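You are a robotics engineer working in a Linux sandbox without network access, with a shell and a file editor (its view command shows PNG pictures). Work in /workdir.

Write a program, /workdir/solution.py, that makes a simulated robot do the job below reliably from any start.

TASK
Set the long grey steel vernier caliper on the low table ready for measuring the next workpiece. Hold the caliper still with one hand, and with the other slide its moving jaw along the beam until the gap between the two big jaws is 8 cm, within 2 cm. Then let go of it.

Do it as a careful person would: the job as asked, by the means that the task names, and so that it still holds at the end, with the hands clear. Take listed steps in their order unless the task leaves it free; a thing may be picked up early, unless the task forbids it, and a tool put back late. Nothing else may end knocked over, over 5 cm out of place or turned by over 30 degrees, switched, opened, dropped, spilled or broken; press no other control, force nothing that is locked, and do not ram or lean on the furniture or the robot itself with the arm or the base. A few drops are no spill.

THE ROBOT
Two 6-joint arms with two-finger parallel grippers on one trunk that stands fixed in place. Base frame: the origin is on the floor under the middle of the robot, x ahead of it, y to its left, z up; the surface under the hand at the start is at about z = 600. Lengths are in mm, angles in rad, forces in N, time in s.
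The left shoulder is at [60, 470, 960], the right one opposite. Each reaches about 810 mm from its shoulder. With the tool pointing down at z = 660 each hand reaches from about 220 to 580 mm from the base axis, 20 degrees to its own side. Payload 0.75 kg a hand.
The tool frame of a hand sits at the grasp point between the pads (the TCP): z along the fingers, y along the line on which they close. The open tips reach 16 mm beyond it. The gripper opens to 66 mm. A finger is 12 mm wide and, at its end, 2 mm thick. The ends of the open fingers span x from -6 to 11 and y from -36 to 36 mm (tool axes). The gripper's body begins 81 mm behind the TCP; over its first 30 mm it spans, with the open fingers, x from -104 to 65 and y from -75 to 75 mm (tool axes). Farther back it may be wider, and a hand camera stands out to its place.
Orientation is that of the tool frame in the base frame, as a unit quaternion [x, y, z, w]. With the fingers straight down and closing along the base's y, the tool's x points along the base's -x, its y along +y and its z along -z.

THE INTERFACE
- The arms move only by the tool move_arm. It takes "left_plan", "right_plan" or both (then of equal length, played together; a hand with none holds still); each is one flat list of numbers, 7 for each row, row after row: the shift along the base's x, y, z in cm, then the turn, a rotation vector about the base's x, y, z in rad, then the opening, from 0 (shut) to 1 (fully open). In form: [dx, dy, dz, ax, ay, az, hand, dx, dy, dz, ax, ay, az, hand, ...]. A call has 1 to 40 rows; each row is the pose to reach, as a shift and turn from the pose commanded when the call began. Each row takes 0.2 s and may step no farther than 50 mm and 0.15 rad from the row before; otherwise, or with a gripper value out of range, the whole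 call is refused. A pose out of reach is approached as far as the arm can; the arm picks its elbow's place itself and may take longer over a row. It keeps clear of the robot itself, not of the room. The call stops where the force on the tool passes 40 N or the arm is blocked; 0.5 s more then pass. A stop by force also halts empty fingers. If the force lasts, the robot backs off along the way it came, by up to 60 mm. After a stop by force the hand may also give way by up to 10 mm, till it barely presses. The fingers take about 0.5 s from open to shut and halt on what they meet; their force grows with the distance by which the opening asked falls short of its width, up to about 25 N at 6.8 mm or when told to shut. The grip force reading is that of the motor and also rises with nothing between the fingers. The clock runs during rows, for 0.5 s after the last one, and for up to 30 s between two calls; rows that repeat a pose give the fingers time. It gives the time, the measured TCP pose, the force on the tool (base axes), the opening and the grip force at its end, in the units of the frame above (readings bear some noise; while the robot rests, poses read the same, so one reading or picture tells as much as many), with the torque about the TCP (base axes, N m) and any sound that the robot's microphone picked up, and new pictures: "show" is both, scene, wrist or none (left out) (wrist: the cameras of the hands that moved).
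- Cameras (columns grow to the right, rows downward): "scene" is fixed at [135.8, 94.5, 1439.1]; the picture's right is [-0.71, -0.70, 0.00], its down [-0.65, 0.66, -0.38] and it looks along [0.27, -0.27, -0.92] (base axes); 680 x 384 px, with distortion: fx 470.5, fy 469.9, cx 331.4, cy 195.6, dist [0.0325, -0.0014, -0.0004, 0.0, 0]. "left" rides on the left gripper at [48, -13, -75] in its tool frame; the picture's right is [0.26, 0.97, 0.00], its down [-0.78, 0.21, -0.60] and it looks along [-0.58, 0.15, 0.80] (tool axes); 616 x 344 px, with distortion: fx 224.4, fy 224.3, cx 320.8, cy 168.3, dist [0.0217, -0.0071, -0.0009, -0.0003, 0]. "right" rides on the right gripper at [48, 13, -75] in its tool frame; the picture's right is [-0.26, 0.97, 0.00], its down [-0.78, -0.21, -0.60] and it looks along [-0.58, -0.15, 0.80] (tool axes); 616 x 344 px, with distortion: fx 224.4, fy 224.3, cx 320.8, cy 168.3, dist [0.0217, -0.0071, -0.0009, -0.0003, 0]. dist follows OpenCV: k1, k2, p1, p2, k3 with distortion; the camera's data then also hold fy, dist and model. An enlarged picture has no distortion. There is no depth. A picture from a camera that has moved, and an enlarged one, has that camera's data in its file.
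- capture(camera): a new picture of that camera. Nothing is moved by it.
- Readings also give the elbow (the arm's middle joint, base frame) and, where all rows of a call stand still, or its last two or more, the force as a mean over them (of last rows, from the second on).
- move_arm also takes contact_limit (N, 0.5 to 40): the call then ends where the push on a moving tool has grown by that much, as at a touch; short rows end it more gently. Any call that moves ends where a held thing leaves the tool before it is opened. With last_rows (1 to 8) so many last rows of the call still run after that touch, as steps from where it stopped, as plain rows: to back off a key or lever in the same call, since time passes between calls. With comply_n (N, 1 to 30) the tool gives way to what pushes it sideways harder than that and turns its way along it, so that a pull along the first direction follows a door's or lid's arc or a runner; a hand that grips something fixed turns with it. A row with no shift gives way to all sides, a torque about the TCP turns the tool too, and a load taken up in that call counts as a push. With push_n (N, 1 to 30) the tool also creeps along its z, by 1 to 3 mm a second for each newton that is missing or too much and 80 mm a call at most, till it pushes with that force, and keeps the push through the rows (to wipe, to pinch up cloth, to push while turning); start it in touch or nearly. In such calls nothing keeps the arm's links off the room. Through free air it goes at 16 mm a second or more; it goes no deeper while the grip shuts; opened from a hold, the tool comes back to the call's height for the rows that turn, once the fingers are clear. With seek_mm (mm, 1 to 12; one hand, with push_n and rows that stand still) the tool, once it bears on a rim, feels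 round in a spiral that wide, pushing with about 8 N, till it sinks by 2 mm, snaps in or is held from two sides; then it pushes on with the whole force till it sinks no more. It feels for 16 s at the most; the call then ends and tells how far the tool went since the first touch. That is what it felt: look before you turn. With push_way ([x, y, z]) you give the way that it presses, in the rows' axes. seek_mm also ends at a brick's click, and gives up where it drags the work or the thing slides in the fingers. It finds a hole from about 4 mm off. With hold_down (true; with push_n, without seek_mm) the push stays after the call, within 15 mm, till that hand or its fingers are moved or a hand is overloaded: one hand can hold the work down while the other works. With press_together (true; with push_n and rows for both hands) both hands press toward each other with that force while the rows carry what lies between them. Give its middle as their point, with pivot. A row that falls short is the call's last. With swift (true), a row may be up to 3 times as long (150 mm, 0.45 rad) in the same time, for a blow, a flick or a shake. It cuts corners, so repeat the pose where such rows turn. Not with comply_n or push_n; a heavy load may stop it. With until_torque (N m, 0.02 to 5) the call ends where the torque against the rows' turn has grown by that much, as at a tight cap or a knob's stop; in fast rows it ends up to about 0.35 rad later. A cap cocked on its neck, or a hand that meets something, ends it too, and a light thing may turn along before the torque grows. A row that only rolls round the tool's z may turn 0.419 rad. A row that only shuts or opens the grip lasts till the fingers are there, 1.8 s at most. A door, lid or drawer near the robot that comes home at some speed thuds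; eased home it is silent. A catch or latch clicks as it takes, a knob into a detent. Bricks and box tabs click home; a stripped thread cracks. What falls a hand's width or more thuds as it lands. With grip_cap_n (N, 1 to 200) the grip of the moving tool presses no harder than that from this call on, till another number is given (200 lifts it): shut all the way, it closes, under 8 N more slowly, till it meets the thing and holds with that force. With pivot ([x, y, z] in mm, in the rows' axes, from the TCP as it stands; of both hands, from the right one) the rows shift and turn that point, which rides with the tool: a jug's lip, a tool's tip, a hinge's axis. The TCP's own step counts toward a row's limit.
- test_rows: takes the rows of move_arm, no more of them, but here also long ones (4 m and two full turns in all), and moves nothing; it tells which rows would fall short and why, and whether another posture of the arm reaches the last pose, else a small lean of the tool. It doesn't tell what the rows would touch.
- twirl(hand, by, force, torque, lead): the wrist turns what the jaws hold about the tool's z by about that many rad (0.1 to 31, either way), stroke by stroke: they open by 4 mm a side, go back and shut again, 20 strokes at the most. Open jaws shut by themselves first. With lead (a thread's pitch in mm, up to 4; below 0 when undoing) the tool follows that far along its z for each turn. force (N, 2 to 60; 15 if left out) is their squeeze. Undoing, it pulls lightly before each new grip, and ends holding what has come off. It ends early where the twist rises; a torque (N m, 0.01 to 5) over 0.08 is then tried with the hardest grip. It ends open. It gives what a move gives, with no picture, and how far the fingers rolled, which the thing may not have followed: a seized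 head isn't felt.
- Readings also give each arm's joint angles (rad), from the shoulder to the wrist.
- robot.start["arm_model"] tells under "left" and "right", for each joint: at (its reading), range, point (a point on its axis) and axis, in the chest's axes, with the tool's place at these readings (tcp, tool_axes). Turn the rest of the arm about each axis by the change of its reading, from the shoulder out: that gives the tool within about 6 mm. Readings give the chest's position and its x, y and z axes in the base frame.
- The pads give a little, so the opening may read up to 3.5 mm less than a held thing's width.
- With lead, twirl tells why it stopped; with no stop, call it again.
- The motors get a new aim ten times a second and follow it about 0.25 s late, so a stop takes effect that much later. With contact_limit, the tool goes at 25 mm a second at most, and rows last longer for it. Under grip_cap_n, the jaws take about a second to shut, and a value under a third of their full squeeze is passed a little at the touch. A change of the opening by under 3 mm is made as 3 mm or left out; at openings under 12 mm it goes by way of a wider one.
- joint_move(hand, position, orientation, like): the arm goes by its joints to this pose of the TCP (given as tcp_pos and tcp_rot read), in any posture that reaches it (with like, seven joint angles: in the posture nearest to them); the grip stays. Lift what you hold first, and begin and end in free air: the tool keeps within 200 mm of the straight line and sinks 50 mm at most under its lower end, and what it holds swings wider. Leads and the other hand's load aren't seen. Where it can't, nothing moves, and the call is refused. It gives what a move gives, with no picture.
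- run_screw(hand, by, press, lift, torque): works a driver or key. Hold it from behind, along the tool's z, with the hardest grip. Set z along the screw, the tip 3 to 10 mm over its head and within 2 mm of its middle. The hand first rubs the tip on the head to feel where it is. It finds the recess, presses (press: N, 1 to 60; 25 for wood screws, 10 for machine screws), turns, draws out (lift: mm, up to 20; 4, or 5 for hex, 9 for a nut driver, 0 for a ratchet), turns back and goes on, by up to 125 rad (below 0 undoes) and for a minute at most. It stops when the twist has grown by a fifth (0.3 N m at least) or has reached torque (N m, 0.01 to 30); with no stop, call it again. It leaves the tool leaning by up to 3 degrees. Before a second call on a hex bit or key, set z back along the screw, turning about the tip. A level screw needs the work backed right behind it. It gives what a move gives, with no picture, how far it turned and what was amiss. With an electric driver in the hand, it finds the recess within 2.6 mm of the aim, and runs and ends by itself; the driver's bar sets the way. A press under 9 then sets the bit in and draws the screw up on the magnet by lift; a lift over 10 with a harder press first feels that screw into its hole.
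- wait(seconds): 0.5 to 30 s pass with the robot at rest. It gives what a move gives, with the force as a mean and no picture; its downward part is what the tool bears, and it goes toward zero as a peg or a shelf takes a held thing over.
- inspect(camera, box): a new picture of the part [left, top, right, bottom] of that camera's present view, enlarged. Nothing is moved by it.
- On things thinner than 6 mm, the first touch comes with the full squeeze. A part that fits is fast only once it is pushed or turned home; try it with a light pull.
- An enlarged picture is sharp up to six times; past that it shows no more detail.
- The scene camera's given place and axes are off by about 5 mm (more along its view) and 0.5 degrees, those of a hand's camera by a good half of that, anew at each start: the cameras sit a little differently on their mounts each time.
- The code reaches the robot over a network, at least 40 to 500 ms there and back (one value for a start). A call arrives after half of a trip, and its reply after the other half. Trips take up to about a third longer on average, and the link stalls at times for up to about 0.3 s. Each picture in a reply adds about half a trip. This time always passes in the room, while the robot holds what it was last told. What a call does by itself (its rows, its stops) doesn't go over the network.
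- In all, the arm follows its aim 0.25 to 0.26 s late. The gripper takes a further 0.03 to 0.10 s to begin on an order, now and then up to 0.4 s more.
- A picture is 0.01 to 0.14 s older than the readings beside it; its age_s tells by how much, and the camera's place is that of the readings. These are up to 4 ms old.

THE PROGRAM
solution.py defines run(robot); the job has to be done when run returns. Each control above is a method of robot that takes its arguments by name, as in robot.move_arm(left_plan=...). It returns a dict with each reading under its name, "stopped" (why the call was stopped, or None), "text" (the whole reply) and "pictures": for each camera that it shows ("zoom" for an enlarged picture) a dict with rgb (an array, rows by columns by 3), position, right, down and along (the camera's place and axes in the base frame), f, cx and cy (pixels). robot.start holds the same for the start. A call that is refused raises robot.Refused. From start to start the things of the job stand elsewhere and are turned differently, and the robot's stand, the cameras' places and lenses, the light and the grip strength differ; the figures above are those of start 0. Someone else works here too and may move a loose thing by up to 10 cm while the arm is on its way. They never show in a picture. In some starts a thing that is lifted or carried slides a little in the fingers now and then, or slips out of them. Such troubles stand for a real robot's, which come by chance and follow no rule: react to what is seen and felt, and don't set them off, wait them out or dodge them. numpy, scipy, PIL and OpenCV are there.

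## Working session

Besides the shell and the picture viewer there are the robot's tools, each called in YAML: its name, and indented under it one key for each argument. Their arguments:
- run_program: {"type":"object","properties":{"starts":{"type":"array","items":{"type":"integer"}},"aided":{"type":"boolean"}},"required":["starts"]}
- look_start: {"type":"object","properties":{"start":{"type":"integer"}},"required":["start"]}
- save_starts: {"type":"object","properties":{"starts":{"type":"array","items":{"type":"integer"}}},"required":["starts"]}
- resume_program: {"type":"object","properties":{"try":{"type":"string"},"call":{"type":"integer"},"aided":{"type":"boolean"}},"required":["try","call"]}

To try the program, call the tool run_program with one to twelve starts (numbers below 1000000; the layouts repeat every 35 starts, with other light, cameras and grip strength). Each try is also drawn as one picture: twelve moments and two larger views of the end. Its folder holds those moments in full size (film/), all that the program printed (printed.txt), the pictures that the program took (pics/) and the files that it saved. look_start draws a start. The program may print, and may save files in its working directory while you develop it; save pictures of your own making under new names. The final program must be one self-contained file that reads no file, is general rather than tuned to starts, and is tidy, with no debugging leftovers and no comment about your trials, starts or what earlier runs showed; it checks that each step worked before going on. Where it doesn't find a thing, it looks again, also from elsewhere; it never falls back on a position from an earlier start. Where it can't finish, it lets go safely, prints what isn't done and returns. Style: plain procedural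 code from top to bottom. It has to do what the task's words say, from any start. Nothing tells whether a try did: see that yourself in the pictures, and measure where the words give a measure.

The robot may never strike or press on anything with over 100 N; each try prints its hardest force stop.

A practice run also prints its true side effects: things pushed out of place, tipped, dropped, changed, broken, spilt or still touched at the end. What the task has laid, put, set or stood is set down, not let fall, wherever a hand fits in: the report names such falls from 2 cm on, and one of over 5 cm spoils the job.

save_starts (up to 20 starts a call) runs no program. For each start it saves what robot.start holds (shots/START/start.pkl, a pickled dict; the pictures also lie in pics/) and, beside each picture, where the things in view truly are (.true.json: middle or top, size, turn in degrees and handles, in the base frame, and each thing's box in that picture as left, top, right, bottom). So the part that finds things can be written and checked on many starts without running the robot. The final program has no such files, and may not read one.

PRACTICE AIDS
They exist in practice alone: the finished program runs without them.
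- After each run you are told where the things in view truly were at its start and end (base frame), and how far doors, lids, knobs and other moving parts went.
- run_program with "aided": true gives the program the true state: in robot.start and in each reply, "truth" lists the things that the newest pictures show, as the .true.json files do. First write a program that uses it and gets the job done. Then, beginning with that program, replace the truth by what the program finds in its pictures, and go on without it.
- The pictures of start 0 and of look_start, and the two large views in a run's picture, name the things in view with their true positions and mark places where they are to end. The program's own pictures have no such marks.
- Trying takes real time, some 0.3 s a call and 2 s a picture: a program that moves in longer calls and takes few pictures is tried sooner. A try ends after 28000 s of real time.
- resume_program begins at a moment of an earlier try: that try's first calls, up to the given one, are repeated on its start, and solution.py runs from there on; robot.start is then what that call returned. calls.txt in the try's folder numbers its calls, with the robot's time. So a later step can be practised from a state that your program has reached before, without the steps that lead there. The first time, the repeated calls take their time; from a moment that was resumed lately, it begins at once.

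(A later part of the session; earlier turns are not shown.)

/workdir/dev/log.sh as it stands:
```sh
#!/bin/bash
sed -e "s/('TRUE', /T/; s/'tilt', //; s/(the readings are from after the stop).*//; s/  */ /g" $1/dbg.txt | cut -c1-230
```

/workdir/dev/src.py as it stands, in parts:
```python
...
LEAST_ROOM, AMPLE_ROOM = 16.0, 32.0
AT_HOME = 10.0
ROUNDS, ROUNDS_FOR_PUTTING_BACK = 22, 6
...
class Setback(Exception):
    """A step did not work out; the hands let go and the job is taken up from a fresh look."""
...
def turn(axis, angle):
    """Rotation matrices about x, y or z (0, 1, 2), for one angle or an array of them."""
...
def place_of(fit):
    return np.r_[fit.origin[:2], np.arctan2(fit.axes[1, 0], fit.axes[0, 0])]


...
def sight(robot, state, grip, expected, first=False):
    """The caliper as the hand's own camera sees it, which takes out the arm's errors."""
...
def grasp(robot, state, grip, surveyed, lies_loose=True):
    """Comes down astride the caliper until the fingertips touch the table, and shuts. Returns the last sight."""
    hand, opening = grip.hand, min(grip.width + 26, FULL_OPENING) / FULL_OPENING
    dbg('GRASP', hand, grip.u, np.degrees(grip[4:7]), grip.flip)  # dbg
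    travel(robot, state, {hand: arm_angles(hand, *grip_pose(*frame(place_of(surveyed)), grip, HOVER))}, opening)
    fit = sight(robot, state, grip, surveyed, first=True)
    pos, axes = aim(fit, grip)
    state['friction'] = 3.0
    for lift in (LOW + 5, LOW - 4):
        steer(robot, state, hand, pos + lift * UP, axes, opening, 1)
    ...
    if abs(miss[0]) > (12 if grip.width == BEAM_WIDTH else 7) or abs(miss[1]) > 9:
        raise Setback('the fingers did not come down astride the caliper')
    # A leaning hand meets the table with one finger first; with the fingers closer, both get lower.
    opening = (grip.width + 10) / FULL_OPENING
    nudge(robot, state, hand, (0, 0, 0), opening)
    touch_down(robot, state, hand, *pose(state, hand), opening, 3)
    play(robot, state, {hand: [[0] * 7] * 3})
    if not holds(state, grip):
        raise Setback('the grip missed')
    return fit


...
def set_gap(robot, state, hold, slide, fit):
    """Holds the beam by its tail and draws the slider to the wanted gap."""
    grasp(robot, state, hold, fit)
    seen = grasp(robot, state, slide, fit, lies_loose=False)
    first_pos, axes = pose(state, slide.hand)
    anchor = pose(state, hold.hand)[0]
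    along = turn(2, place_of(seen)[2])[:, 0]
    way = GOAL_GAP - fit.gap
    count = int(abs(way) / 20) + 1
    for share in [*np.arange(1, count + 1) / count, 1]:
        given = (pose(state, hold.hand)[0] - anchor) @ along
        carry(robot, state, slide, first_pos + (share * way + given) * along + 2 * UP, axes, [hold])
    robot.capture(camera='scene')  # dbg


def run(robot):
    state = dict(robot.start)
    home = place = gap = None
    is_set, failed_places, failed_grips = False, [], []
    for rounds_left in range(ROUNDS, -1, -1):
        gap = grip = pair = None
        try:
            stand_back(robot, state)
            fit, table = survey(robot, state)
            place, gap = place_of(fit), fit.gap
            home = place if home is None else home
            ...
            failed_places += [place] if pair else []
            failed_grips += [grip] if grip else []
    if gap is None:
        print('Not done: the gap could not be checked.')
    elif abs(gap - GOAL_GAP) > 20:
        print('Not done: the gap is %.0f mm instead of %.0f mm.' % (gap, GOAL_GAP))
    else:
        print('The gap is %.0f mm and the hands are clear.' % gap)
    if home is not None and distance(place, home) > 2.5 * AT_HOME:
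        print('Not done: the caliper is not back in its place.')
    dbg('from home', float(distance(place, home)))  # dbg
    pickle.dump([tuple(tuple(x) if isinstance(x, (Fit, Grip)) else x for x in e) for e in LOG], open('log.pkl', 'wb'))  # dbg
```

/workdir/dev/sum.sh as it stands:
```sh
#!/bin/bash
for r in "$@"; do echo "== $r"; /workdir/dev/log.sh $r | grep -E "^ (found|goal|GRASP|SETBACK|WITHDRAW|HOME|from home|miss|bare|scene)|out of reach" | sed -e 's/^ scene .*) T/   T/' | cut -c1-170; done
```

run_program:
  starts: [16,18,0,2,4,5,8,15,12,11]
  aided: true

```text
start 16: the program ran to its end; ended at 362 s after 247 calls; force stops 0; side effects: none; picture: runs/035_start16/film.png
truly, at the start (base frame, mm): long vernier caliper middle [449.0, -27.0, 604.0], turned 94.0 degrees; long vernier caliper slider middle [455.0, -132.0, 603.0], slid to 2.0 (shut 0.0, open 200.0); dark steel plate middle [545.0, -413.0, 603.0], turned 90.0 degrees; long vernier caliper lock screw middle [415.0, -127.0, 605.0], turned to 0.0 degrees (shut 0.0, open 90.0); pipe wrench middle [780.0, 5.0, 615.0], turned 176.0 degrees
truly, at the end (base frame, mm): long vernier caliper middle [443.0, -31.0, 604.0], turned 94.0 degrees; long vernier caliper slider middle [443.0, -58.0, 603.0], slid to 79.6 (shut 0.0, open 200.0); dark steel plate middle [545.0, -413.0, 603.0], turned 90.0 degrees; long vernier caliper lock screw middle [403.0, -52.0, 605.0], turned to 0.0 degrees (shut 0.0, open 90.0)
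truly, parts that move: long vernier caliper slider slides from 0 (shut) to 200 (open) mm: 2 at the start, 1.4 to 79.6 on the way, 79.6 at the end; long vernier caliper lock screw turns from 0 (shut) to 90 (open) degrees: 0 at the start, 0 to 0 on the way, 0 at the end
Drawing the caliper to where both hands reach it.
Holding the beam and sliding the jaw from a gap of 2 mm.
Putting the caliper back in its place.
Putting the caliper back in its place.
Putting the caliper back in its place.
The gap is 80 mm and the hands are clear.

start 18: the program ran to its end; ended at 278 s after 168 calls; force stops 0; side effects: none; picture: runs/035_start18/film.png
truly, at the start (base frame, mm): long vernier caliper middle [383.0, 70.0, 604.0], turned 103.0 degrees; long vernier caliper slider middle [405.0, -32.0, 603.0], slid to 2.0 (shut 0.0, open 200.0); long vernier caliper lock screw middle [365.0, -33.0, 605.0], turned to 0.0 degrees (shut 0.0, open 90.0); dark steel plate middle [545.0, -363.0, 603.0], turned 90.0 degrees; pipe wrench middle [780.0, 55.0, 615.0], turned 176.0 degrees
truly, at the end (base frame, mm): long vernier caliper middle [390.0, 67.0, 604.0], turned 103.0 degrees; long vernier caliper slider middle [395.0, 41.0, 603.0], slid to 80.3 (shut 0.0, open 200.0); dark steel plate middle [545.0, -363.0, 603.0], turned 90.0 degrees; long vernier caliper lock screw middle [354.0, 40.0, 605.0], turned to 0.0 degrees (shut 0.0, open 90.0)
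truly, parts that move: long vernier caliper slider slides from 0 (shut) to 200 (open) mm: 2 at the start, 1.9 to 82 on the way, 80.3 at the end; long vernier caliper lock screw turns from 0 (shut) to 90 (open) degrees: 0 at the start, 0 to 0 on the way, 0 at the end
Drawing the caliper to where both hands reach it.
Holding the beam and sliding the jaw from a gap of 2 mm.
Putting the caliper back in its place.
The gap is 81 mm and the hands are clear.

start 0: the program ran to its end; ended at 378 s after 254 calls; force stops 0; side effects: none; picture: runs/035_start0/film.png
truly, at the start (base frame, mm): long vernier caliper middle [408.0, -29.0, 604.0], turned 20.0 degrees; long vernier caliper slider middle [308.0, -63.0, 603.0], slid to 2.0 (shut 0.0, open 200.0); long vernier caliper lock screw middle [303.0, -23.0, 605.0], turned to 0.0 degrees (shut 0.0, open 90.0); dark steel plate middle [545.0, -413.0, 603.0], turned 90.0 degrees
truly, at the end (base frame, mm): long vernier caliper middle [405.0, -28.0, 604.0], turned 20.0 degrees; long vernier caliper slider middle [380.0, -35.0, 603.0], slid to 80.4 (shut 0.0, open 200.0); dark steel plate middle [545.0, -413.0, 603.0], turned 90.0 degrees; long vernier caliper lock screw middle [374.0, 5.0, 605.0], turned to 0.0 degrees (shut 0.0, open 90.0)
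truly, parts that move: long vernier caliper slider slides from 0 (shut) to 200 (open) mm: 2 at the start, 2 to 80.4 on the way, 80.4 at the end; long vernier caliper lock screw turns from 0 (shut) to 90 (open) degrees: 0 at the start, 0 to 0 on the way, 0 at the end
Drawing the caliper to where both hands reach it.
Holding the beam and sliding the jaw from a gap of 2 mm.
Putting the caliper back in its place.
Setback: a grip was lost.
Putting the caliper back in its place.
Setback: a grip was lost.
Putting the caliper back in its place.
The gap is 80 mm and the hands are clear.

start 2: the program ran to its end; ended at 375 s after 255 calls; force stops 0; side effects: none; picture: runs/035_start2/film.png
truly, at the start (base frame, mm): long vernier caliper middle [303.0, -120.0, 604.0], turned 176.0 degrees; long vernier caliper slider middle [407.0, -130.0, 603.0], slid to 2.0 (shut 0.0, open 200.0); dark steel plate middle [545.0, -413.0, 603.0], turned 90.0 degrees; long vernier caliper lock screw middle [396.0, -169.0, 605.0], turned to 0.0 degrees (shut 0.0, open 90.0)
truly, at the end (base frame, mm): long vernier caliper middle [303.0, -122.0, 604.0], turned 175.0 degrees; long vernier caliper slider middle [330.0, -127.0, 603.0], slid to 79.3 (shut 0.0, open 200.0); dark steel plate middle [545.0, -413.0, 603.0], turned 90.0 degrees; long vernier caliper lock screw middle [319.0, -165.0, 605.0], turned to 0.0 degrees (shut 0.0, open 90.0)
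truly, parts that move: long vernier caliper slider slides from 0 (shut) to 200 (open) mm: 2 at the start, 1.6 to 79.5 on the way, 79.3 at the end; long vernier caliper lock screw turns from 0 (shut) to 90 (open) degrees: 0 at the start, 0 to 0 on the way, 0 at the end
Drawing the caliper to where both hands reach it.
Setback: a move was stopped: stopped in row 5 (right hand): the held thing left the tool; the commanded pose is now the measured one.
Drawing the caliper to where both hands reach it.
Holding the beam and sliding the jaw from a gap of 3 mm.
Putting the caliper back in its place.
Putting the caliper back in its place.
The gap is 80 mm and the hands are clear.

start 4: the program ran to its end; ended at 215 s after 151 calls; force stops 0; side effects: none; picture: runs/035_start4/film.png
truly, at the start (base frame, mm): long vernier caliper middle [315.0, 42.0, 604.0], turned 115.0 degrees; long vernier caliper slider middle [358.0, -54.0, 603.0], slid to 2.0 (shut 0.0, open 200.0); dark steel plate middle [595.0, -363.0, 603.0], turned 90.0 degrees; pipe wrench middle [830.0, 55.0, 615.0], turned 176.0 degrees
truly, at the end (base frame, mm): long vernier caliper middle [315.0, 40.0, 604.0], turned 114.0 degrees; long vernier caliper slider middle [326.0, 13.0, 603.0], slid to 77.6 (shut 0.0, open 200.0); dark steel plate middle [595.0, -363.0, 603.0], turned 90.0 degrees; long vernier caliper lock screw middle [287.0, 4.0, 605.0], turned to 0.0 degrees (shut 0.0, open 90.0)
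truly, parts that move: long vernier caliper slider slides from 0 (shut) to 200 (open) mm: 2 at the start, 1.1 to 77.6 on the way, 77.6 at the end; long vernier caliper lock screw turns from 0 (shut) to 90 (open) degrees: 0 at the start, 0 to 0 on the way, 0 at the end
Drawing the caliper to where both hands reach it.
Holding the beam and sliding the jaw from a gap of 3 mm.
Putting the caliper back in its place.
The gap is 79 mm and the hands are clear.

start 5: the program ran to its end; ended at 221 s after 160 calls; force stops 0; side effects: none; picture: runs/035_start5/film.png
truly, at the start (base frame, mm): long vernier caliper middle [392.0, 26.0, 604.0], turned 88.0 degrees; long vernier caliper slider middle [387.0, -79.0, 603.0], slid to 2.0 (shut 0.0, open 200.0); dark steel plate middle [595.0, -413.0, 603.0], turned 90.0 degrees; long vernier caliper lock screw middle [348.0, -70.0, 605.0], turned to 0.0 degrees (shut 0.0, open 90.0)
truly, at the end (base frame, mm): long vernier caliper middle [386.0, 25.0, 604.0], turned 88.0 degrees; long vernier caliper slider middle [384.0, -5.0, 603.0], slid to 76.7 (shut 0.0, open 200.0); dark steel plate middle [595.0, -413.0, 603.0], turned 90.0 degrees; long vernier caliper lock screw middle [345.0, 4.0, 605.0], turned to 0.0 degrees (shut 0.0, open 90.0)
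truly, parts that move: long vernier caliper slider slides from 0 (shut) to 200 (open) mm: 2 at the start, 1.3 to 77.1 on the way, 76.7 at the end; long vernier caliper lock screw turns from 0 (shut) to 90 (open) degrees: 0 at the start, 0 to 0 on the way, 0 at the end
Drawing the caliper to where both hands reach it.
Holding the beam and sliding the jaw from a gap of 2 mm.
Putting the caliper back in its place.
The gap is 77 mm and the hands are clear.

start 8: the program ran to its end; ended at 476 s after 280 calls; force stops 0; side effects: none; picture: runs/035_start8/film.png
truly, at the start (base frame, mm): long vernier caliper middle [341.0, -127.0, 604.0], turned -177.0 degrees; long vernier caliper slider middle [445.0, -123.0, 603.0], slid to 2.0 (shut 0.0, open 200.0); dark steel plate middle [595.0, -413.0, 603.0], turned 90.0 degrees; long vernier caliper lock screw middle [439.0, -162.0, 605.0], turned to 0.0 degrees (shut 0.0, open 90.0)
truly, at the end (base frame, mm): long vernier caliper middle [341.0, -129.0, 604.0], turned -177.0 degrees; long vernier caliper slider middle [369.0, -129.0, 603.0], slid to 79.5 (shut 0.0, open 200.0); dark steel plate middle [595.0, -413.0, 603.0], turned 90.0 degrees; long vernier caliper lock screw middle [363.0, -169.0, 605.0], turned to 0.0 degrees (shut 0.0, open 90.0)
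truly, parts that move: long vernier caliper slider slides from 0 (shut) to 200 (open) mm: 2 at the start, 0.6 to 79.8 on the way, 79.5 at the end; long vernier caliper lock screw turns from 0 (shut) to 90 (open) degrees: 0 at the start, 0 to 0 on the way, 0 at the end
Drawing the caliper to where both hands reach it.
Setback: a move was stopped: stopped in row 5 (right hand): the held thing left the tool; the commanded pose is now the measured one.
Drawing the caliper to where both hands reach it.
Holding the beam and sliding the jaw from a gap of 3 mm.
Putting the caliper back in its place.
Putting the caliper back in its place.
The gap is 81 mm and the hands are clear.

start 15: the program ran to its end; ended at 251 s after 172 calls; force stops 0; side effects: none; picture: runs/035_start15/film.png
truly, at the start (base frame, mm): long vernier caliper middle [344.0, 68.0, 604.0], turned 167.0 degrees; long vernier caliper slider middle [445.0, 42.0, 603.0], slid to 2.0 (shut 0.0, open 200.0); long vernier caliper lock screw middle [429.0, 6.0, 605.0], turned to 0.0 degrees (shut 0.0, open 90.0); dark steel plate middle [595.0, -363.0, 603.0], turned 90.0 degrees
truly, at the end (base frame, mm): long vernier caliper middle [348.0, 69.0, 604.0], turned 166.0 degrees; long vernier caliper slider middle [378.0, 59.0, 603.0], slid to 75.6 (shut 0.0, open 200.0); dark steel plate middle [595.0, -363.0, 603.0], turned 90.0 degrees; long vernier caliper lock screw middle [360.0, 23.0, 605.0], turned to 0.0 degrees (shut 0.0, open 90.0)
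truly, parts that move: long vernier caliper slider slides from 0 (shut) to 200 (open) mm: 2 at the start, 1.7 to 76.1 on the way, 75.6 at the end; long vernier caliper lock screw turns from 0 (shut) to 90 (open) degrees: 0 at the start, 0 to 0 on the way, 0 at the end
Drawing the caliper to where both hands reach it.
Holding the beam and sliding the jaw from a gap of 3 mm.
Putting the caliper back in its place.
The gap is 76 mm and the hands are clear.

start 12: the program ran to its end; ended at 226 s after 155 calls; force stops 0; side effects: none; picture: runs/035_start12/film.png
truly, at the start (base frame, mm): long vernier caliper middle [361.0, -68.0, 604.0], turned 153.0 degrees; long vernier caliper slider middle [453.0, -118.0, 603.0], slid to 2.0 (shut 0.0, open 200.0); long vernier caliper lock screw middle [428.0, -150.0, 605.0], turned to 0.0 degrees (shut 0.0, open 90.0); dark steel plate middle [595.0, -413.0, 603.0], turned 90.0 degrees; pipe wrench middle [830.0, 5.0, 615.0], turned 176.0 degrees
truly, at the end (base frame, mm): long vernier caliper middle [359.0, -70.0, 604.0], turned 153.0 degrees; long vernier caliper slider middle [382.0, -83.0, 603.0], slid to 80.5 (shut 0.0, open 200.0); dark steel plate middle [595.0, -413.0, 603.0], turned 90.0 degrees; long vernier caliper lock screw middle [357.0, -115.0, 605.0], turned to 0.0 degrees (shut 0.0, open 90.0)
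truly, parts that move: long vernier caliper slider slides from 0 (shut) to 200 (open) mm: 2 at the start, 1.7 to 80.5 on the way, 80.5 at the end; long vernier caliper lock screw turns from 0 (shut) to 90 (open) degrees: 0 at the start, 0 to 0 on the way, 0 at the end
Drawing the caliper to where both hands reach it.
Holding the beam and sliding the jaw from a gap of 2 mm.
Putting the caliper back in its place.
The gap is 81 mm and the hands are clear.

start 11: the program ran to its end; ended at 400 s after 216 calls; force stops 0; side effects: none; picture: runs/035_start11/film.png
truly, at the start (base frame, mm): long vernier caliper middle [291.0, 38.0, 604.0], turned 169.0 degrees; long vernier caliper slider middle [393.0, 16.0, 603.0], slid to 2.0 (shut 0.0, open 200.0); long vernier caliper lock screw middle [378.0, -21.0, 605.0], turned to 0.0 degrees (shut 0.0, open 90.0); dark steel plate middle [545.0, -313.0, 603.0], turned 90.0 degrees; pipe wrench middle [780.0, 105.0, 615.0], turned 176.0 degrees
truly, at the end (base frame, mm): long vernier caliper middle [294.0, 34.0, 604.0], turned 168.0 degrees; long vernier caliper slider middle [319.0, 27.0, 604.0], slid to 80.7 (shut 0.0, open 200.0); dark steel plate middle [545.0, -313.0, 603.0], turned 90.0 degrees; long vernier caliper lock screw middle [303.0, -10.0, 605.0], turned to 0.0 degrees (shut 0.0, open 90.0)
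truly, parts that move: long vernier caliper slider slides from 0 (shut) to 200 (open) mm: 2 at the start, 2 to 80.8 on the way, 80.7 at the end; long vernier caliper lock screw turns from 0 (shut) to 90 (open) degrees: 0 at the start, 0 to 0 on the way, 0 at the end
Drawing the caliper to where both hands reach it.
Setback: the caliper is not where it was seen.
Drawing the caliper to where both hands reach it.
Setback: a move was stopped: stopped in row 4 (right hand): the held thing left the tool; the commanded pose is now the measured one.
Drawing the caliper to where both hands reach it.
Setback: a move was stopped: stopped in row 4 (left hand): the held thing left the tool; the commanded pose is now the measured one.
Holding the beam and sliding the jaw from a gap of 4 mm.
Putting the caliper back in its place.
The gap is 80 mm and the hands are clear.
```

```bash
cd /workdir; dev/sum.sh runs/035_start16 runs/035_start0 runs/035_start2 runs/035_start8 runs/035_start11 | grep -v -E "^ (found|bare)"
```

```text
== runs/035_start16
   T[440.0, -182.0], 94.0, 0, [600.0, 607.0], 2.0)
 goal [ 386.7 -189.7 94.1] dist 60.0
 GRASP left 285 [ 0. 12. 0.] 0
 miss [ 0.2 -0.1 6.7] [ 1. 0.1 -0.1] friction 10.5
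   T[381.0, -183.0], 94.0, 0, [600.0, 607.0], 2.0)
 GRASP left 289.0 [0. 0. 0.] 1
 miss [-0.4 -1.1 6. ] [-1. -0. 0.6] friction 8.9
 GRASP right 93.9 [ 0. -30. 0.] 0
 miss [ 0.9 -1.3 -0.1] [-0.5 0.1 0.2] friction 13.8
   T[370.0, -184.0], 92.0, 0, [600.0, 607.0], 74.7)
 goal [ 452.7 -197.7 100.1] dist 57.2 left 17.6
 GRASP right 45 [0. 0. 0.] 0
 miss [-0.1 0.7 2.1] [0.6 0.2 0.5] friction 12.6
   T[430.0, -200.0], 95.0, 0, [600.0, 607.0], 79.6)
 goal [ 436.7 -189.7 94.1] dist 18.9 left 10.0
 GRASP right 45 [0. 0. 0.] 0
 miss [ 0.6 -0.1 2. ] [-0.2 0.1 -0.1] friction 12.7
   T[428.0, -180.0], 94.0, 0, [600.0, 607.0], 79.6)
 goal [ 446.7 -189.7 94.1] dist 12.8 left 0.0
 GRASP right 65 [ 0. -12. 0.] 0
 miss [ 0.4 -0.1 -0.1] [-0.4 -0.1 0.4] friction 10.5
   T[434.0, -186.0], 94.0, 0, [600.0, 607.0], 79.6)
 from home 7.7
== runs/035_start0
   T[257.0, -64.0], 20.0, 0, [600.0, 607.0], 2.0)
 goal [ 377.3 -181.2 99.5] dist 147.5
 GRASP right 125 [ 0. -12. 5.] 1
 miss [-2. -0.3 2.8] [ 1. 0.1 -0.1] friction 9.6
   T[377.0, -180.0], 99.0, 0, [600.0, 607.0], 2.5)
 GRASP left 289.0 [0. 0. 0.] 1
 miss [0.2 0.4 1.3] [-0.1 -0.3 -0.5] friction 10.2
 GRASP right 93.8 [ 0. -30. 0.] 0
 miss [-1.2 -0.2 0.4] [ 0. 0. -0.1] friction 11.0
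   T[376.0, -178.0], 99.0, 0, [600.0, 607.0], 80.2)
 goal [251.8 -65.6 19.5] dist 148.0 left 0.0
 GRASP right 65 [0. 0. 0.] 1
 miss [-0.4 2.3 3.7] [0.8 0.2 0.5] friction 8.7
 SETBACK a grip was lost
   T[267.0, -82.0], 44.0, 0, [600.0, 607.0], 79.7)
 goal [251.8 -65.6 19.5] dist 59.8 left 0.0
 GRASP right 65 [0. 0. 0.] 1
 miss [-0.1 -0.1 0.7] [ 0.6 -0.3 0.4] friction 9.5
 SETBACK a grip was lost
   T[270.0, -76.0], 42.0, 0, [600.0, 607.0], 79.8)
 goal [251.8 -65.6 19.5] dist 57.7 left 0.0
 GRASP right 65 [0. 0. 0.] 1
 miss [ 0.2 -0.7 0.4] [ 0.1 -0.2 0.5] friction 11.8
   T[254.0, -63.0], 20.0, 0, [600.0, 607.0], 80.4)
 from home 3.2
== runs/035_start2
   T[455.0, -150.0], 176.0, 0, [600.0, 607.0], 2.0)
 goal [ 340.6 -152.5 104.9] dist 182.1
 GRASP right 125 [0. 0. 0.] 0
 miss [ 2.8 -0.6 3.9] [-0.8 0.1 0.4] friction 9.1
 SETBACK a move was stopped: stopped in row 5 (right hand): the held thing left the tool; the commanded pose is now the measured one
   T[396.0, -173.0], 128.0, 0, [600.0, 607.0], 2.0)
 goal [ 378.1 -182.8 107.8] dist 48.4
 GRASP right 165 [ 0. -12. 0.] 0
 miss [-0.5 2.6 3.8] [ 0. -0.1 -0.1] friction 9.6
   T[379.0, -184.0], 109.0, 0, [600.0, 607.0], 2.0)
 GRASP left 289.0 [0. 0. 7.] 1
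 miss [-0.7 0.4 10.1] [ 0.4 -0.6 0.6] friction 14.8
 GRASP right 94.3 [ 0. -30. 0.] 0
 miss [0.4 1.9 2.5] [-0.4 -0.1 0.4] friction 12.2
   T[381.0, -181.0], 109.0, 0, [600.0, 607.0], 79.0)
 goal [ 454.9 -126.2 181. ] dist 161.1 left 14.5
 GRASP right 65 [0. 0. 0.] 0
 miss [ 0.6 -1.1 5.1] [-0.2 0.4 0.4] friction 12.0
   T[454.0, -128.0], -178.0, 0, [600.0, 607.0], 79.4)
 goal [ 454.3 -152.3 -185.1] dist 13.2 left 0.0
 GRASP right 65 [0. 0. 0.] 0
 miss [ 1.4 -0.8 3.4] [-0.1 0.2 -0.1] friction 9.6
   T[455.0, -155.0], 175.0, 0, [600.0, 607.0], 79.3)
 from home 2.2
== runs/035_start8
   T[496.0, -138.0], -177.0, 0, [600.0, 607.0], 2.0)
 goal [ 359.9 -150.6 -257. ] dist 207.1
 GRASP right 125 [ 0. -12. 0.] 0
 miss [ 3.4 1.2 -2.7] [-0.4 -0.1 0.8] friction 10.3
 SETBACK a move was stopped: stopped in row 5 (right hand): the held thing left the tool; the commanded pose is now the measured one
   T[423.0, -149.0], 130.0, 0, [600.0, 607.0], 1.7)
 goal [ 379.9 -188.3 100.1] dist 54.5
 GRASP left 205 [ 0. 12. 0.] 0
 miss [ 3.2 -0. -1.1] [-0.3 -1.1 -0.2] friction 10.0
   T[355.0, -187.0], 99.0, 0, [600.0, 607.0], 1.6)
 GRASP left 289.0 [0. 0. 0.] 1
 miss [ 0.5 -1.3 -2.2] [-0. 0.1 0.1] friction 9.3
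 GRASP right 94.4 [ 0. -30. 0.] 0
 miss [ 0.7 2.1 -2.4] [-0.1 -0.1 0.5] friction 9.6
   T[360.0, -184.0], 100.0, 0, [600.0, 607.0], 79.8)
 goal [ 507.4 -126.6 189. ] dist 193.0 left 10.5
 GRASP right 65 [ 0. 12. 0.] 0
 miss [1.4 0.3 0.1] [ 0.2 -0. 0.1] friction 9.8
   T[494.0, -117.0], -171.0, 0, [600.0, 607.0], 79.8)
 goal [ 509.1 -142.6 -177. ] dist 11.7 left 0.0
 GRASP right 65 [ 0. 12. 0.] 0
 miss [2.1 0.3 0. ] [-0.5 -0.1 -0. ] friction 12.0
   T[496.0, -140.0], -177.0, 0, [600.0, 607.0], 79.5)
 from home 2.6
== runs/035_start11
   T[438.0, -10.0], 169.0, 0, [600.0, 607.0], 2.0)
 goal [355.9 190.2 248.4] dist 142.8
 GRASP left 125 [ 0. 12. 5.] 0
 SETBACK the caliper is not where it was seen
   T[515.0, -27.0], -170.0, 0, [600.0, 607.0], 4.7)
 goal [ 422.6 181.2 -120.6] dist 139.8
 GRASP right 205 [ 0. 12. 0.] 0
 miss [-5.9 3.9 1.5] [-1.4 -0.4 -0. ] friction 9.3
 SETBACK a move was stopped: stopped in row 4 (right hand): the held thing left the tool; the commanded pose is now the measured one
   T[429.0, 157.0], -128.0, 0, [600.0, 607.0], 4.6)
 goal [ 471.2 184.6 -128.1] dist 42.4
 GRASP left 165 [ 0. -12. 5.] 0
 miss [-4.5 -3.8 -5.3] [ 0.7 0.1 -0.5] friction 8.8
 SETBACK a move was stopped: stopped in row 4 (left hand): the held thing left the tool; the commanded pose is now the measured one
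   T[429.0, 169.0], -126.0, 0, [600.0, 607.0], 4.7)
 GRASP right 289.0 [ 0. 10. 0.] 1
 miss [0.8 1.2 1.7] [ 0.4 -0.5 0.5] friction 9.8
 GRASP left 96.0 [ 0. -30. 0.] 0
 miss [ 0.1 -0.6 -8.4] [ 3.2 -0.2 -0.3] friction 9.9
 278.2 right d [-6.1 3.7 27.2] [ 0.3 0.2 -0.4] -> [243.5 -59.5 628.5] F [4.5, 10.8, -14.4] w 42.6 T[434.0, 164.0], -127.0, 0, [600.0, 607.0], 80.7) right hand out of reac
 279.3 right d [42.9 1.7 42.5] [ 0.6 -0.6 -0.5] -> [243.3 -59.7 628.7] F [4.6, 10.9, -13.6] w 42.6 T[434.0, 164.0], -127.0, 0, [600.0, 607.0], 80.7) right hand out of rea
   T[434.0, 164.0], -127.0, 0, [600.0, 607.0], 80.7)
 goal [ 450.1 -13.9 -191.6] dist 125.8 left 0.0
 GRASP left 205 [ 0. -12. 5.] 0
 miss [ 2.4 -0.8 -8.2] [-1.3 0.2 -0.4] friction 12.3
   T[441.0, -17.0], 168.0, 0, [600.0, 608.0], 80.7)
 from home 5.0
```

```bash
cd /workdir; grep -n -B14 -A6 "out of reach" runs/035_start11/dbg.txt | sed -e "s/('TRUE', /T/; s/'tilt', //; s/  */ /g" | cut -c1-520
```

```text
158- 254.6 left d [-0. 0. -2.] [0. 0. 0.] -> [380.2 94.8 619.2] F [-10.0, 9.9, 15.4] w 45.2 T[429.0, 169.0], -126.0, 0, [600.0, 607.0], 4.4) 
159- 255.9 left d [0. 0. 7.1] [0. 0. 0.] -> [380.2 94.9 619.2] F [2.6, -0.8, 1.5] w 45.2 T[429.0, 169.0], -126.0, 0, [600.0, 607.0], 4.4) 
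160- 257.6 left d [0 0 0] [0. 0. 0.] -> [380.2 94.9 619.2] F [5.5, -3.8, 0.8] w 35.3 T[432.0, 166.0], -127.0, 0, [600.0, 607.0], 4.6) 
161- 259.6 left d [ -9.7 -16.3 2. ] [0. 0. 0.] -> [371.4 84.1 619.4] F [-3.2, 6.7, 2.7] w 35.3 T[431.0, 166.0], -127.0, 0, [600.0, 607.0], 17.8) 
162- 261.8 left d [-10.6 -21.8 1.8] [-0.4 0.2 -0.2] -> [358.5 62.7 620.5] F [-9.4, 12.6, 7.7] w 35.3 T[433.0, 165.0], -127.0, 0, [600.0, 609.0], 42.7) 
163- 263.7 left d [ -7.2 -16.5 0.7] [-0.3 -0.1 0.6] -> [349. 47.1 620.2] F [-9.9, 13.2, 7.9] w 35.3 T[436.0, 162.0], -128.0, 0, [600.0, 609.0], 60.8) 
164- 265.6 left d [ -7.5 -17.3 1. ] [ 0. -0.1 0.9] -> [339.1 30.1 620.2] F [-13.9, 16.2, 8.7] w 35.3 T[439.0, 160.0], -128.0, 0, [600.0, 608.0], 80.3) 
165- 267.0 left d [ 2.3 -0.6 1. ] [-0.3 0.1 0.8] -> [339.6 29.2 619.9] F [-5.1, 7.3, 4.0] w 35.3 T[440.0, 160.0], -128.0, 0, [600.0, 608.0], 80.7) 
166- 268.9 left d [0. 0. 2.2] [0. 0. 0.] -> [339.6 29. 619.9] F [-3.4, 5.0, 1.1] w 35.3 T[440.0, 160.0], -128.0, 0, [600.0, 608.0], 80.7) 
167- 270.3 left d [0. 0. 2.] [0. 0. 0.] -> [341.3 27.7 620.6] F [-0.7, -0.3, -1.0] w 61.2 T[434.0, 163.0], -127.0, 0, [600.0, 608.0], 80.7) 
168- 272.0 left d [-1.7 1.5 25.4] [-0.1 -0.8 -1.9] -> [340.9 29. 639.9] F [8.0, -9.5, -12.3] w 61.2 T[434.0, 164.0], -127.0, 0, [600.0, 608.0], 80.7) 
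169- 273.9 left d [-1.3 0.2 31.1] [-0.1 -0.2 -0.8] -> [341. 29. 671.4] F [10.7, -10.9, -11.3] w 61.2 T[434.0, 164.0], -127.0, 0, [600.0, 608.0], 80.7) 
170- 275.3 right d [0. 0. 0.3] [0. 0. 0.] -> [249.8 -57.8 618.3] F [0.6, -0.8, 0.3] w 16.3 T[434.0, 164.0], -127.0, 0, [600.0, 608.0], 80.7) 
171- 276.6 right d [0. 0. 2.] [0. 0. 0.] -> [256. -61.5 618.8] F [8.4, 3.0, 0.6] w 41.4 T[434.0, 164.0], -127.0, 0, [600.0, 607.0], 80.7) 
172: 278.2 right d [-6.1 3.7 27.2] [ 0.3 0.2 -0.4] -> [243.5 -59.5 628.5] F [4.5, 10.8, -14.4] w 42.6 T[434.0, 164.0], -127.0, 0, [600.0, 607.0], 80.7) right hand out of reach, approached as far as the arm can: row 3 (row 3: the arm would meet the robot's body; short by 9.0 mm and 0.0 rad) 
173: 279.3 right d [42.9 1.7 42.5] [ 0.6 -0.6 -0.5] -> [243.3 -59.7 628.7] F [4.6, 10.9, -13.6] w 42.6 T[434.0, 164.0], -127.0, 0, [600.0, 607.0], 80.7) right hand out of reach, approached as far as the arm can: row 1 (row 1: the arm would meet the robot's body; short by 7.0 mm and 0.0 rad) 
174- 288.1 left d [ 72.6 279.7 124.2] [ 19.5 -14.6 -1.7] -> [416.9 299.4 805. ] F [7.9, -4.2, -7.3] w 66.1 T[434.0, 164.0], -127.0, 0, [600.0, 607.0], 80.7) 
175- 288.1 right d [ 161.1 -252. 160.5] [ -0.7 7.1 -59.8] -> [ 403.6 -300.5 794.5] F [9.8, 6.3, -9.2] w 66.1 T[434.0, 164.0], -127.0, 0, [600.0, 607.0], 80.7) 
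176- 291.1 left d [-13.3 67.4 23.3] [ 5.6 -2.2 -0.1] -> [404.8 366.5 830.1] F [11.9, -5.1, -7.2] w 66.1 T[434.0, 164.0], -127.0, 0, [600.0, 607.0], 80.7) 
177- 291.1 right d [ -4.4 -64.3 30.8] [ 1.1 1.8 -11.9] -> [ 400.5 -363.3 828.4] F [13.1, 5.1, -7.7] w 66.1 T[434.0, 164.0], -127.0, 0, [600.0, 607.0], 80.7) 
178- scene ([447.4, 159.9, 601.0], [-127.6, 0.0, 0.0], 'gap 80.4 match 0.95 n 494 jaws 1.00') T[434.0, 164.0], -127.0, 0, [600.0, 607.0], 80.7)
179- found ([447.4, 160.1, 599.9], [-127.6, 0.0, 0.0], 'gap 80.3 match 0.98 n 513 jaws 1.00')
```

```bash
cd /workdir; dev/log.sh runs/035_start16 | awk '/GRASP right 93/{f=1} f' | sed -n 18,75p | cut -c1-200
```

```text
 sight ([383.9, -184.0, 599.0], [99.2, -1.9, 0.9], 'gap 2.7 match 0.93 n 200 jaws 0.47')
 miss [ 0.9 -1.3 -0.1] [-0.5 0.1 0.2] friction 13.8
 140.2 right d [0. 0. 0.] [0. 0. 0.] -> [373.6 -94.9 614.5] F [0.9, 2.3, -3.5] w 46.4 T[381.0, -183.0], 94.0, 0, [600.0, 607.0], 1.7) 
 141.3 right d [ 0. 0. -2.] [0. 0. 0.] -> [373.5 -95. 614.5] F [-0.7, 0.5, 1.2] w 46.4 T[381.0, -183.0], 94.0, 0, [600.0, 607.0], 1.7) 
 142.4 right d [ 0. 0. -2.] [0. 0. 0.] -> [373.9 -94.3 614.9] F [-1.2, -1.2, 3.2] w 46.4 T[381.0, -183.0], 94.0, 0, [600.0, 607.0], 1.7) 
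 143.5 right d [-0. -0. -2.] [-0. 0. 0.] -> [373.8 -93.9 614.9] F [-3.6, -2.6, 7.1] w 46.4 T[381.0, -183.0], 94.0, 0, [600.0, 607.0], 1.7) 
 144.6 right d [-0. -0. -2.] [-0. 0. 0.] -> [373.8 -93.8 614.4] F [-5.5, -4.9, 10.2] w 46.4 T[381.0, -183.0], 94.0, 0, [600.0, 607.0], 1.7) 
 145.7 right d [-0. -0. -2.] [-0. 0. -0.] -> [374.2 -93.7 614.5] F [-9.9, -9.9, 18.4] w 46.1 T[381.0, -183.0], 94.0, 0, [600.0, 607.0], 1.7) 
 146.8 right d [0. 0. 8.4] [0. 0. 0.] -> [373.9 -93.8 614.5] F [8.0, 5.7, -6.6] w 46.4 T[381.0, -183.0], 94.0, 0, [600.0, 607.0], 1.7) 
 148.3 right d [0 0 0] [0. 0. 0.] -> [374.1 -94.3 614.4] F [8.1, 5.6, -2.1] w 35.3 T[378.0, -183.0], 93.0, 0, [600.0, 607.0], 1.4) 
 150.0 right d [-3.1 19.2 2. ] [0. 0. 0.] -> [371.4 -81. 616.7] F [-7.4, -10.5, 6.9] w 35.3 T[377.0, -183.0], 93.0, 1, [600.0, 611.0], 14.7) 
 151.8 right d [-3.5 25.2 -0.3] [ 0.7 -0.3 0.6] -> [370. -55.6 616.1] F [-6.5, -10.1, 7.4] w 35.3 T[377.0, -183.0], 93.0, 1, [600.0, 610.0], 40.3) 
 153.5 right d [-5.3 19.1 0.3] [ 0. -0.3 0.4] -> [367.9 -39.8 617.5] F [-4.7, -11.9, 6.8] w 35.3 T[373.0, -183.0], 92.0, 1, [600.0, 613.0], 56.0) 
 155.2 right d [-6.3 22.5 -1.1] [-0. -0.1 0.8] -> [366.2 -18.2 617.1] F [-4.2, -13.1, 8.6] w 35.3 T[372.0, -183.0], 92.0, 1, [600.0, 613.0], 78.1) 
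 156.3 right d [-4.5 0.7 -0.7] [-0.2 0.3 0.8] -> [365.1 -17.4 616.8] F [-2.4, -11.5, 7.4] w 35.3 T[371.0, -184.0], 92.0, 1, [600.0, 613.0], 79.0) 
 157.7 right d [0. 0. 3.7] [0. 0. 0.] -> [364.1 -17.9 616.6] F [0.9, -7.4, 0.9] w 35.3 T[370.0, -184.0], 92.0, 1, [600.0, 612.0], 79.2) 
 158.8 right d [0. 0. 2.] [0. 0. 0.] -> [351.6 -11.8 616. ] F [2.8, 2.7, -4.9] w 61.6 T[370.0, -184.0], 92.0, 0, [600.0, 608.0], 79.4) 
 160.4 right d [13.5 -5.6 30. ] [ 0.4 -0.1 -2.9] -> [357.4 -19.7 632.3] F [8.8, 10.3, -14.1] w 61.2 T[370.0, -184.0], 92.0, 0, [600.0, 607.0], 74.7) 
 162.1 right d [ 7.7 2.3 38.7] [ 0.9 -1.2 -0.6] -> [365.8 -16.7 671.6] F [10.3, 11.4, -14.4] w 61.2 T[370.0, -184.0], 92.0, 0, [600.0, 607.0], 74.7) 
 163.2 left d [0. 0. 0.7] [0. 0. 0.] -> [361.4 106.8 616.7] F [0.4, -3.2, 0.4] w 16.6 T[370.0, -184.0], 92.0, 0, [600.0, 607.0], 74.7) 
 164.3 left d [0. 0. 2.] [0. 0. 0.] -> [352.3 105.6 617.6] F [-4.7, -6.1, 7.8] w 40.0 T[370.0, -184.0], 92.0, 0, [600.0, 607.0], 74.7) 
 165.8 left d [ 9.1 1.1 28.4] [-0.5 -1.3 -1. ] -> [367.2 112.9 634. ] F [8.0, -11.2, -12.8] w 42.5 T[370.0, -184.0], 92.0, 0, [600.0, 607.0], 74.7) 
 167.5 left d [-5.8 -6.2 37. ] [-0.4 0.4 0.2] -> [365. 107.7 671. ] F [11.1, -11.1, -11.8] w 42.5 T[370.0, -184.0], 92.0, 0, [600.0, 607.0], 74.7) 
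 176.0 left d [ 49.6 218.2 128. ] [ 0.7 -3.8 24. ] -> [416.8 315.7 806.9] F [12.2, -6.1, -8.2] w 65.5 T[370.0, -184.0], 92.0, 0, [600.0, 607.0], 74.7) 
 176.0 right d [ 50.3 -285.2 123.7] [-22.7 -6. 11.4] -> [ 421.6 -292. 805.7] F [12.6, 5.2, -8.3] w 65.9 T[370.0, -184.0], 92.0, 0, [600.0, 607.0], 74.7) 
 178.7 left d [-14.6 50.1 21. ] [ 0.4 -0.8 5.7] -> [402.5 364.9 829.3] F [12.8, -5.7, -7.0] w 65.5 T[370.0, -184.0], 92.0, 0, [600.0, 607.0], 74.7) 
 178.7 right d [-16.3 -73.7 23.8] [-7.3 0. 1.2] -> [ 406.7 -365.1 832.3] F [11.7, 4.6, -8.2] w 65.9 T[370.0, -184.0], 92.0, 0, [600.0, 607.0], 74.7) 
 scene ([376.9, -191.0, 598.8], [92.1, 0.0, -0.0], 'gap 74.4 match 0.95 n 492 jaws 0.99') T[370.0, -184.0], 92.0, 0, [600.0, 607.0], 74.7)
 found ([376.0, -191.0, 596.8], [91.8, 0.1, -0.1], 'gap 75.2 match 0.97 n 507 jaws 0.99')
 goal [ 452.7 -197.7 100.1] dist 57.2 left 17.6
 GRASP right 45 [0. 0. 0.] 0
 189.2 right d [ -32.1 219.1 -166.3] [ -2.2 -0.4 -21.7] -> [ 374.4 -151.8 675.9] F [-7.5, -7.2, 7.6] w 42.8 T[370.0, -184.0], 92.0, 0, [600.0, 607.0], 74.7) 
 near ([371.3, -185.5, 598.7], [98.5, -0.9, 2.1], 'gap 75.6 match 0.96 n 170 jaws 0.00') ([371.3, -185.1, 599.2], [98.3, -0.4, 1.0], 'gap 75.4 match 0.96 n 169 jaws 0.00')
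 sight ([371.3, -185.5, 598.7], [98.5, -0.9, 2.1], 'gap 75.6 match 0.96 n 170 jaws 0.00')
 191.6 right d [-10. 10.7 -35.8] [1. 0.3 7.1] -> [ 363.8 -142.7 640.6] F [-6.6, -8.6, 8.8] w 42.8 T[370.0, -184.0], 92.0, 0, [600.0, 607.0], 74.7) 
 192.7 right d [ 0.6 1.6 -9.5] [ 0.2 0.2 -0.1] -> [ 363.5 -140. 629.6] F [-6.2, -5.9, 8.4] w 42.8 T[370.0, -184.0], 92.0, 0, [600.0, 607.0], 74.7) 
 sight ([372.6, -184.5, 599.3], [98.4, -1.0, 1.7], 'gap 75.5 match 0.89 n 131 jaws 0.00')
 194.1 right d [ 1.8 -0. -3.5] [-0. -0.3 -0.1] -> [ 365.1 -140.1 626.6] F [-8.5, -7.9, 8.3] w 42.8 T[370.0, -184.0], 92.0, 0, [600.0, 607.0], 74.7) 
 195.1 right d [ 0.5 0. -3.5] [-0.1 0.2 -0.3] -> [ 367. -138.7 623.7] F [-8.7, -10.5, 8.8] w 42.8 T[370.0, -184.0], 92.0, 0, [600.0, 607.0], 74.7) 
 196.3 right d [-1. -1.1 -3.5] [-0.1 0.2 0.2] -> [ 365.1 -139.7 620.4] F [-5.7, -4.4, 8.1] w 42.8 T[370.0, -184.0], 92.0, 0, [600.0, 607.0], 74.7) 
 197.4 right d [ 0. -0. -2.] [ 0. -0. -0.] -> [ 364.4 -140.2 617.5] F [-7.8, -9.1, 9.0] w 42.8 T[370.0, -184.0], 92.0, 0, [600.0, 607.0], 74.7) 
 198.5 right d [ 0. 0. -2.] [ 0. -0. -0.] -> [ 364.8 -140.2 616.3] F [-9.6, -10.3, 12.6] w 43.2 T[370.0, -184.0], 92.0, 0, [600.0, 607.0], 74.7) 
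 199.6 right d [ 0. 0. -2.] [ 0. -0. -0.] -> [ 365.1 -140.1 616.2] F [-13.5, -14.8, 18.2] w 43.6 T[370.0, -184.0], 92.0, 0, [600.0, 607.0], 74.7) 
 200.6 right d [0. 0. 8.3] [0. 0. 0.] -> [ 364.9 -140.2 616.2] F [-1.3, 0.6, 0.8] w 43.2 T[370.0, -184.0], 92.0, 0, [600.0, 607.0], 74.7) 
 bare 0
 sight ([372.5, -184.5, 599.5], [98.4, -1.3, 1.7], 'gap 75.4 match 0.88 n 130 jaws 0.00')
 miss [-0.1 0.7 2.1] [0.6 0.2 0.5] friction 12.6
 202.3 right d [0. 0. 0.] [0. 0. 0.] -> [ 364.3 -140.2 616.2] F [1.4, 1.8, -0.2] w 27.0 T[370.0, -184.0], 92.0, 0, [600.0, 607.0], 74.7) 
 203.4 right d [ 0. 0. -2.] [0. 0. 0.] -> [ 364.3 -140.3 616.2] F [-1.6, 0.1, 2.0] w 27.4 T[370.0, -184.0], 92.0, 0, [600.0, 607.0], 74.7) 
 204.5 right d [ 0. 0. -2.] [0. 0. 0.] -> [ 364.4 -140.3 616.1] F [-2.9, -4.3, 7.9] w 27.4 T[370.0, -184.0], 92.0, 0, [600.0, 607.0], 74.7) 
 205.6 right d [-0. 0. -2.] [0. 0. 0.] -> [ 364.6 -140.3 616.1] F [-5.2, -5.7, 10.0] w 27.4 T[370.0, -184.0], 92.0, 0, [600.0, 607.0], 74.7) 
 206.7 right d [-0. 0. -2.] [0. 0. 0.] -> [ 364.7 -140.2 616.1] F [-8.9, -10.2, 15.4] w 27.7 T[370.0, -184.0], 92.0, 0, [600.0, 607.0], 74.7) 
 207.8 right d [-0. 0. -2.] [0. 0. 0.] -> [ 364.9 -140.2 616.1] F [-13.0, -14.4, 20.2] w 28.1 T[370.0, -184.0], 92.0, 0, [600.0, 607.0], 74.7) 
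 208.8 right d [0. 0. 9.2] [0. 0. 0.] -> [ 364.6 -140.3 616.1] F [1.0, 2.4, 1.2] w 27.7 T[370.0, -184.0], 92.0, 0, [600.0, 607.0], 74.7) 
 210.3 right d [0 0 0] [0. 0. 0.] -> [ 363.9 -140.4 616.4] F [0.7, 1.3, -0.4] w 16.6 T[364.0, -183.0], 91.0, 0, [600.0, 607.0], 74.7) 
 211.4 right d [0. 0. 3.] [0. 0. 0.] -> [ 363.9 -140.6 616.4] F [7.0, 8.2, -6.0] w 16.6 T[367.0, -184.0], 92.0, 0, [600.0, 607.0], 74.7) 
 212.5 right d [0. 0. 3.] [0. 0. 0.] -> [ 363. -141.5 616.4] F [8.8, 10.0, -9.5] w 16.6 T[365.0, -185.0], 92.0, 0, [600.0, 607.0], 74.7) 
 213.6 right d [0. 0. 3.] [0. 0. 0.] -> [ 362.1 -142.8 616.5] F [9.0, 11.2, -12.8] w 16.6 T[364.0, -186.0], 92.0, 0, [600.0, 607.0], 74.7) 
```

```bash
cd /workdir/dev; python3 - <<'E'
s=open('src.py').read()
def rep(a,b,n=1):
    global s
    assert s.count(a)==n,(a,s.count(a))
    s=s.replace(a,b)
rep("seen = grasp(robot, state, slide, fit, lies_loose=False)","grasp(robot, state, slide, fit, lies_loose=False)")
rep("along = turn(2, place_of(seen)[2])[:, 0]","along = turn(2, place_of(fit)[2])[:, 0]")
rep(" and shuts. Returns the last sight.\"\"\""," and shuts.\"\"\"")
rep("""        raise Setback('the grip missed')
    return fit
""","""        raise Setback('the grip missed')
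""")
rep("AT_HOME = 10.0","AT_HOME = 18.0")
rep("2.5 * AT_HOME","2 * AT_HOME")
open('src.py','w').write(s)
open('../solution.py','w').write(s.replace("home = place = gap = None","place = gap = None; home = np.array([446.8,-189.7,np.radians(94.1)])"))
E
head -16 ../runs/026_start16/calls.txt
```

```text
1 6.1 s move_arm
2 6.2 s capture
3 8.2 s inspect
4 16.7 s move_arm
5 16.8 s capture
6 18.7 s move_arm
7 20.0 s move_arm
8 20.2 s capture
9 21.4 s move_arm
10 22.5 s move_arm
11 23.8 s move_arm
12 25.5 s move_arm
13 32.6 s move_arm
14 32.8 s capture
15 34.9 s inspect
16 37.3 s move_arm
```

resume_program:
  try: "026_start16"
  call: 13
  aided: true

```text
start 16: the program ran to its end; ended at 285 s after 169 calls; force stops 0; side effects: none; picture: runs/036_start16/film.png
truly, at the start (base frame, mm): long vernier caliper middle [449.0, -27.0, 604.0], turned 94.0 degrees; long vernier caliper slider middle [455.0, -132.0, 603.0], slid to 2.0 (shut 0.0, open 200.0); dark steel plate middle [545.0, -413.0, 603.0], turned 90.0 degrees; long vernier caliper lock screw middle [415.0, -127.0, 605.0], turned to 0.0 degrees (shut 0.0, open 90.0); pipe wrench middle [780.0, 5.0, 615.0], turned 176.0 degrees
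truly, at the end (base frame, mm): long vernier caliper middle [442.0, -24.0, 604.0], turned 96.0 degrees; long vernier caliper slider middle [443.0, -53.0, 603.0], slid to 78.6 (shut 0.0, open 200.0); dark steel plate middle [545.0, -413.0, 603.0], turned 90.0 degrees; long vernier caliper lock screw middle [403.0, -49.0, 605.0], turned to 0.0 degrees (shut 0.0, open 90.0)
truly, parts that move: long vernier caliper slider slides from 0 (shut) to 200 (open) mm: 2 at the start, -0 to 78.6 on the way, 78.6 at the end; long vernier caliper lock screw turns from 0 (shut) to 90 (open) degrees: 0 at the start, 0 to 0 on the way, 0 at the end
Drawing the caliper to where both hands reach it.
Holding the beam and sliding the jaw from a gap of 1 mm.
Putting the caliper back in its place.
The gap is 79 mm and the hands are clear.
```

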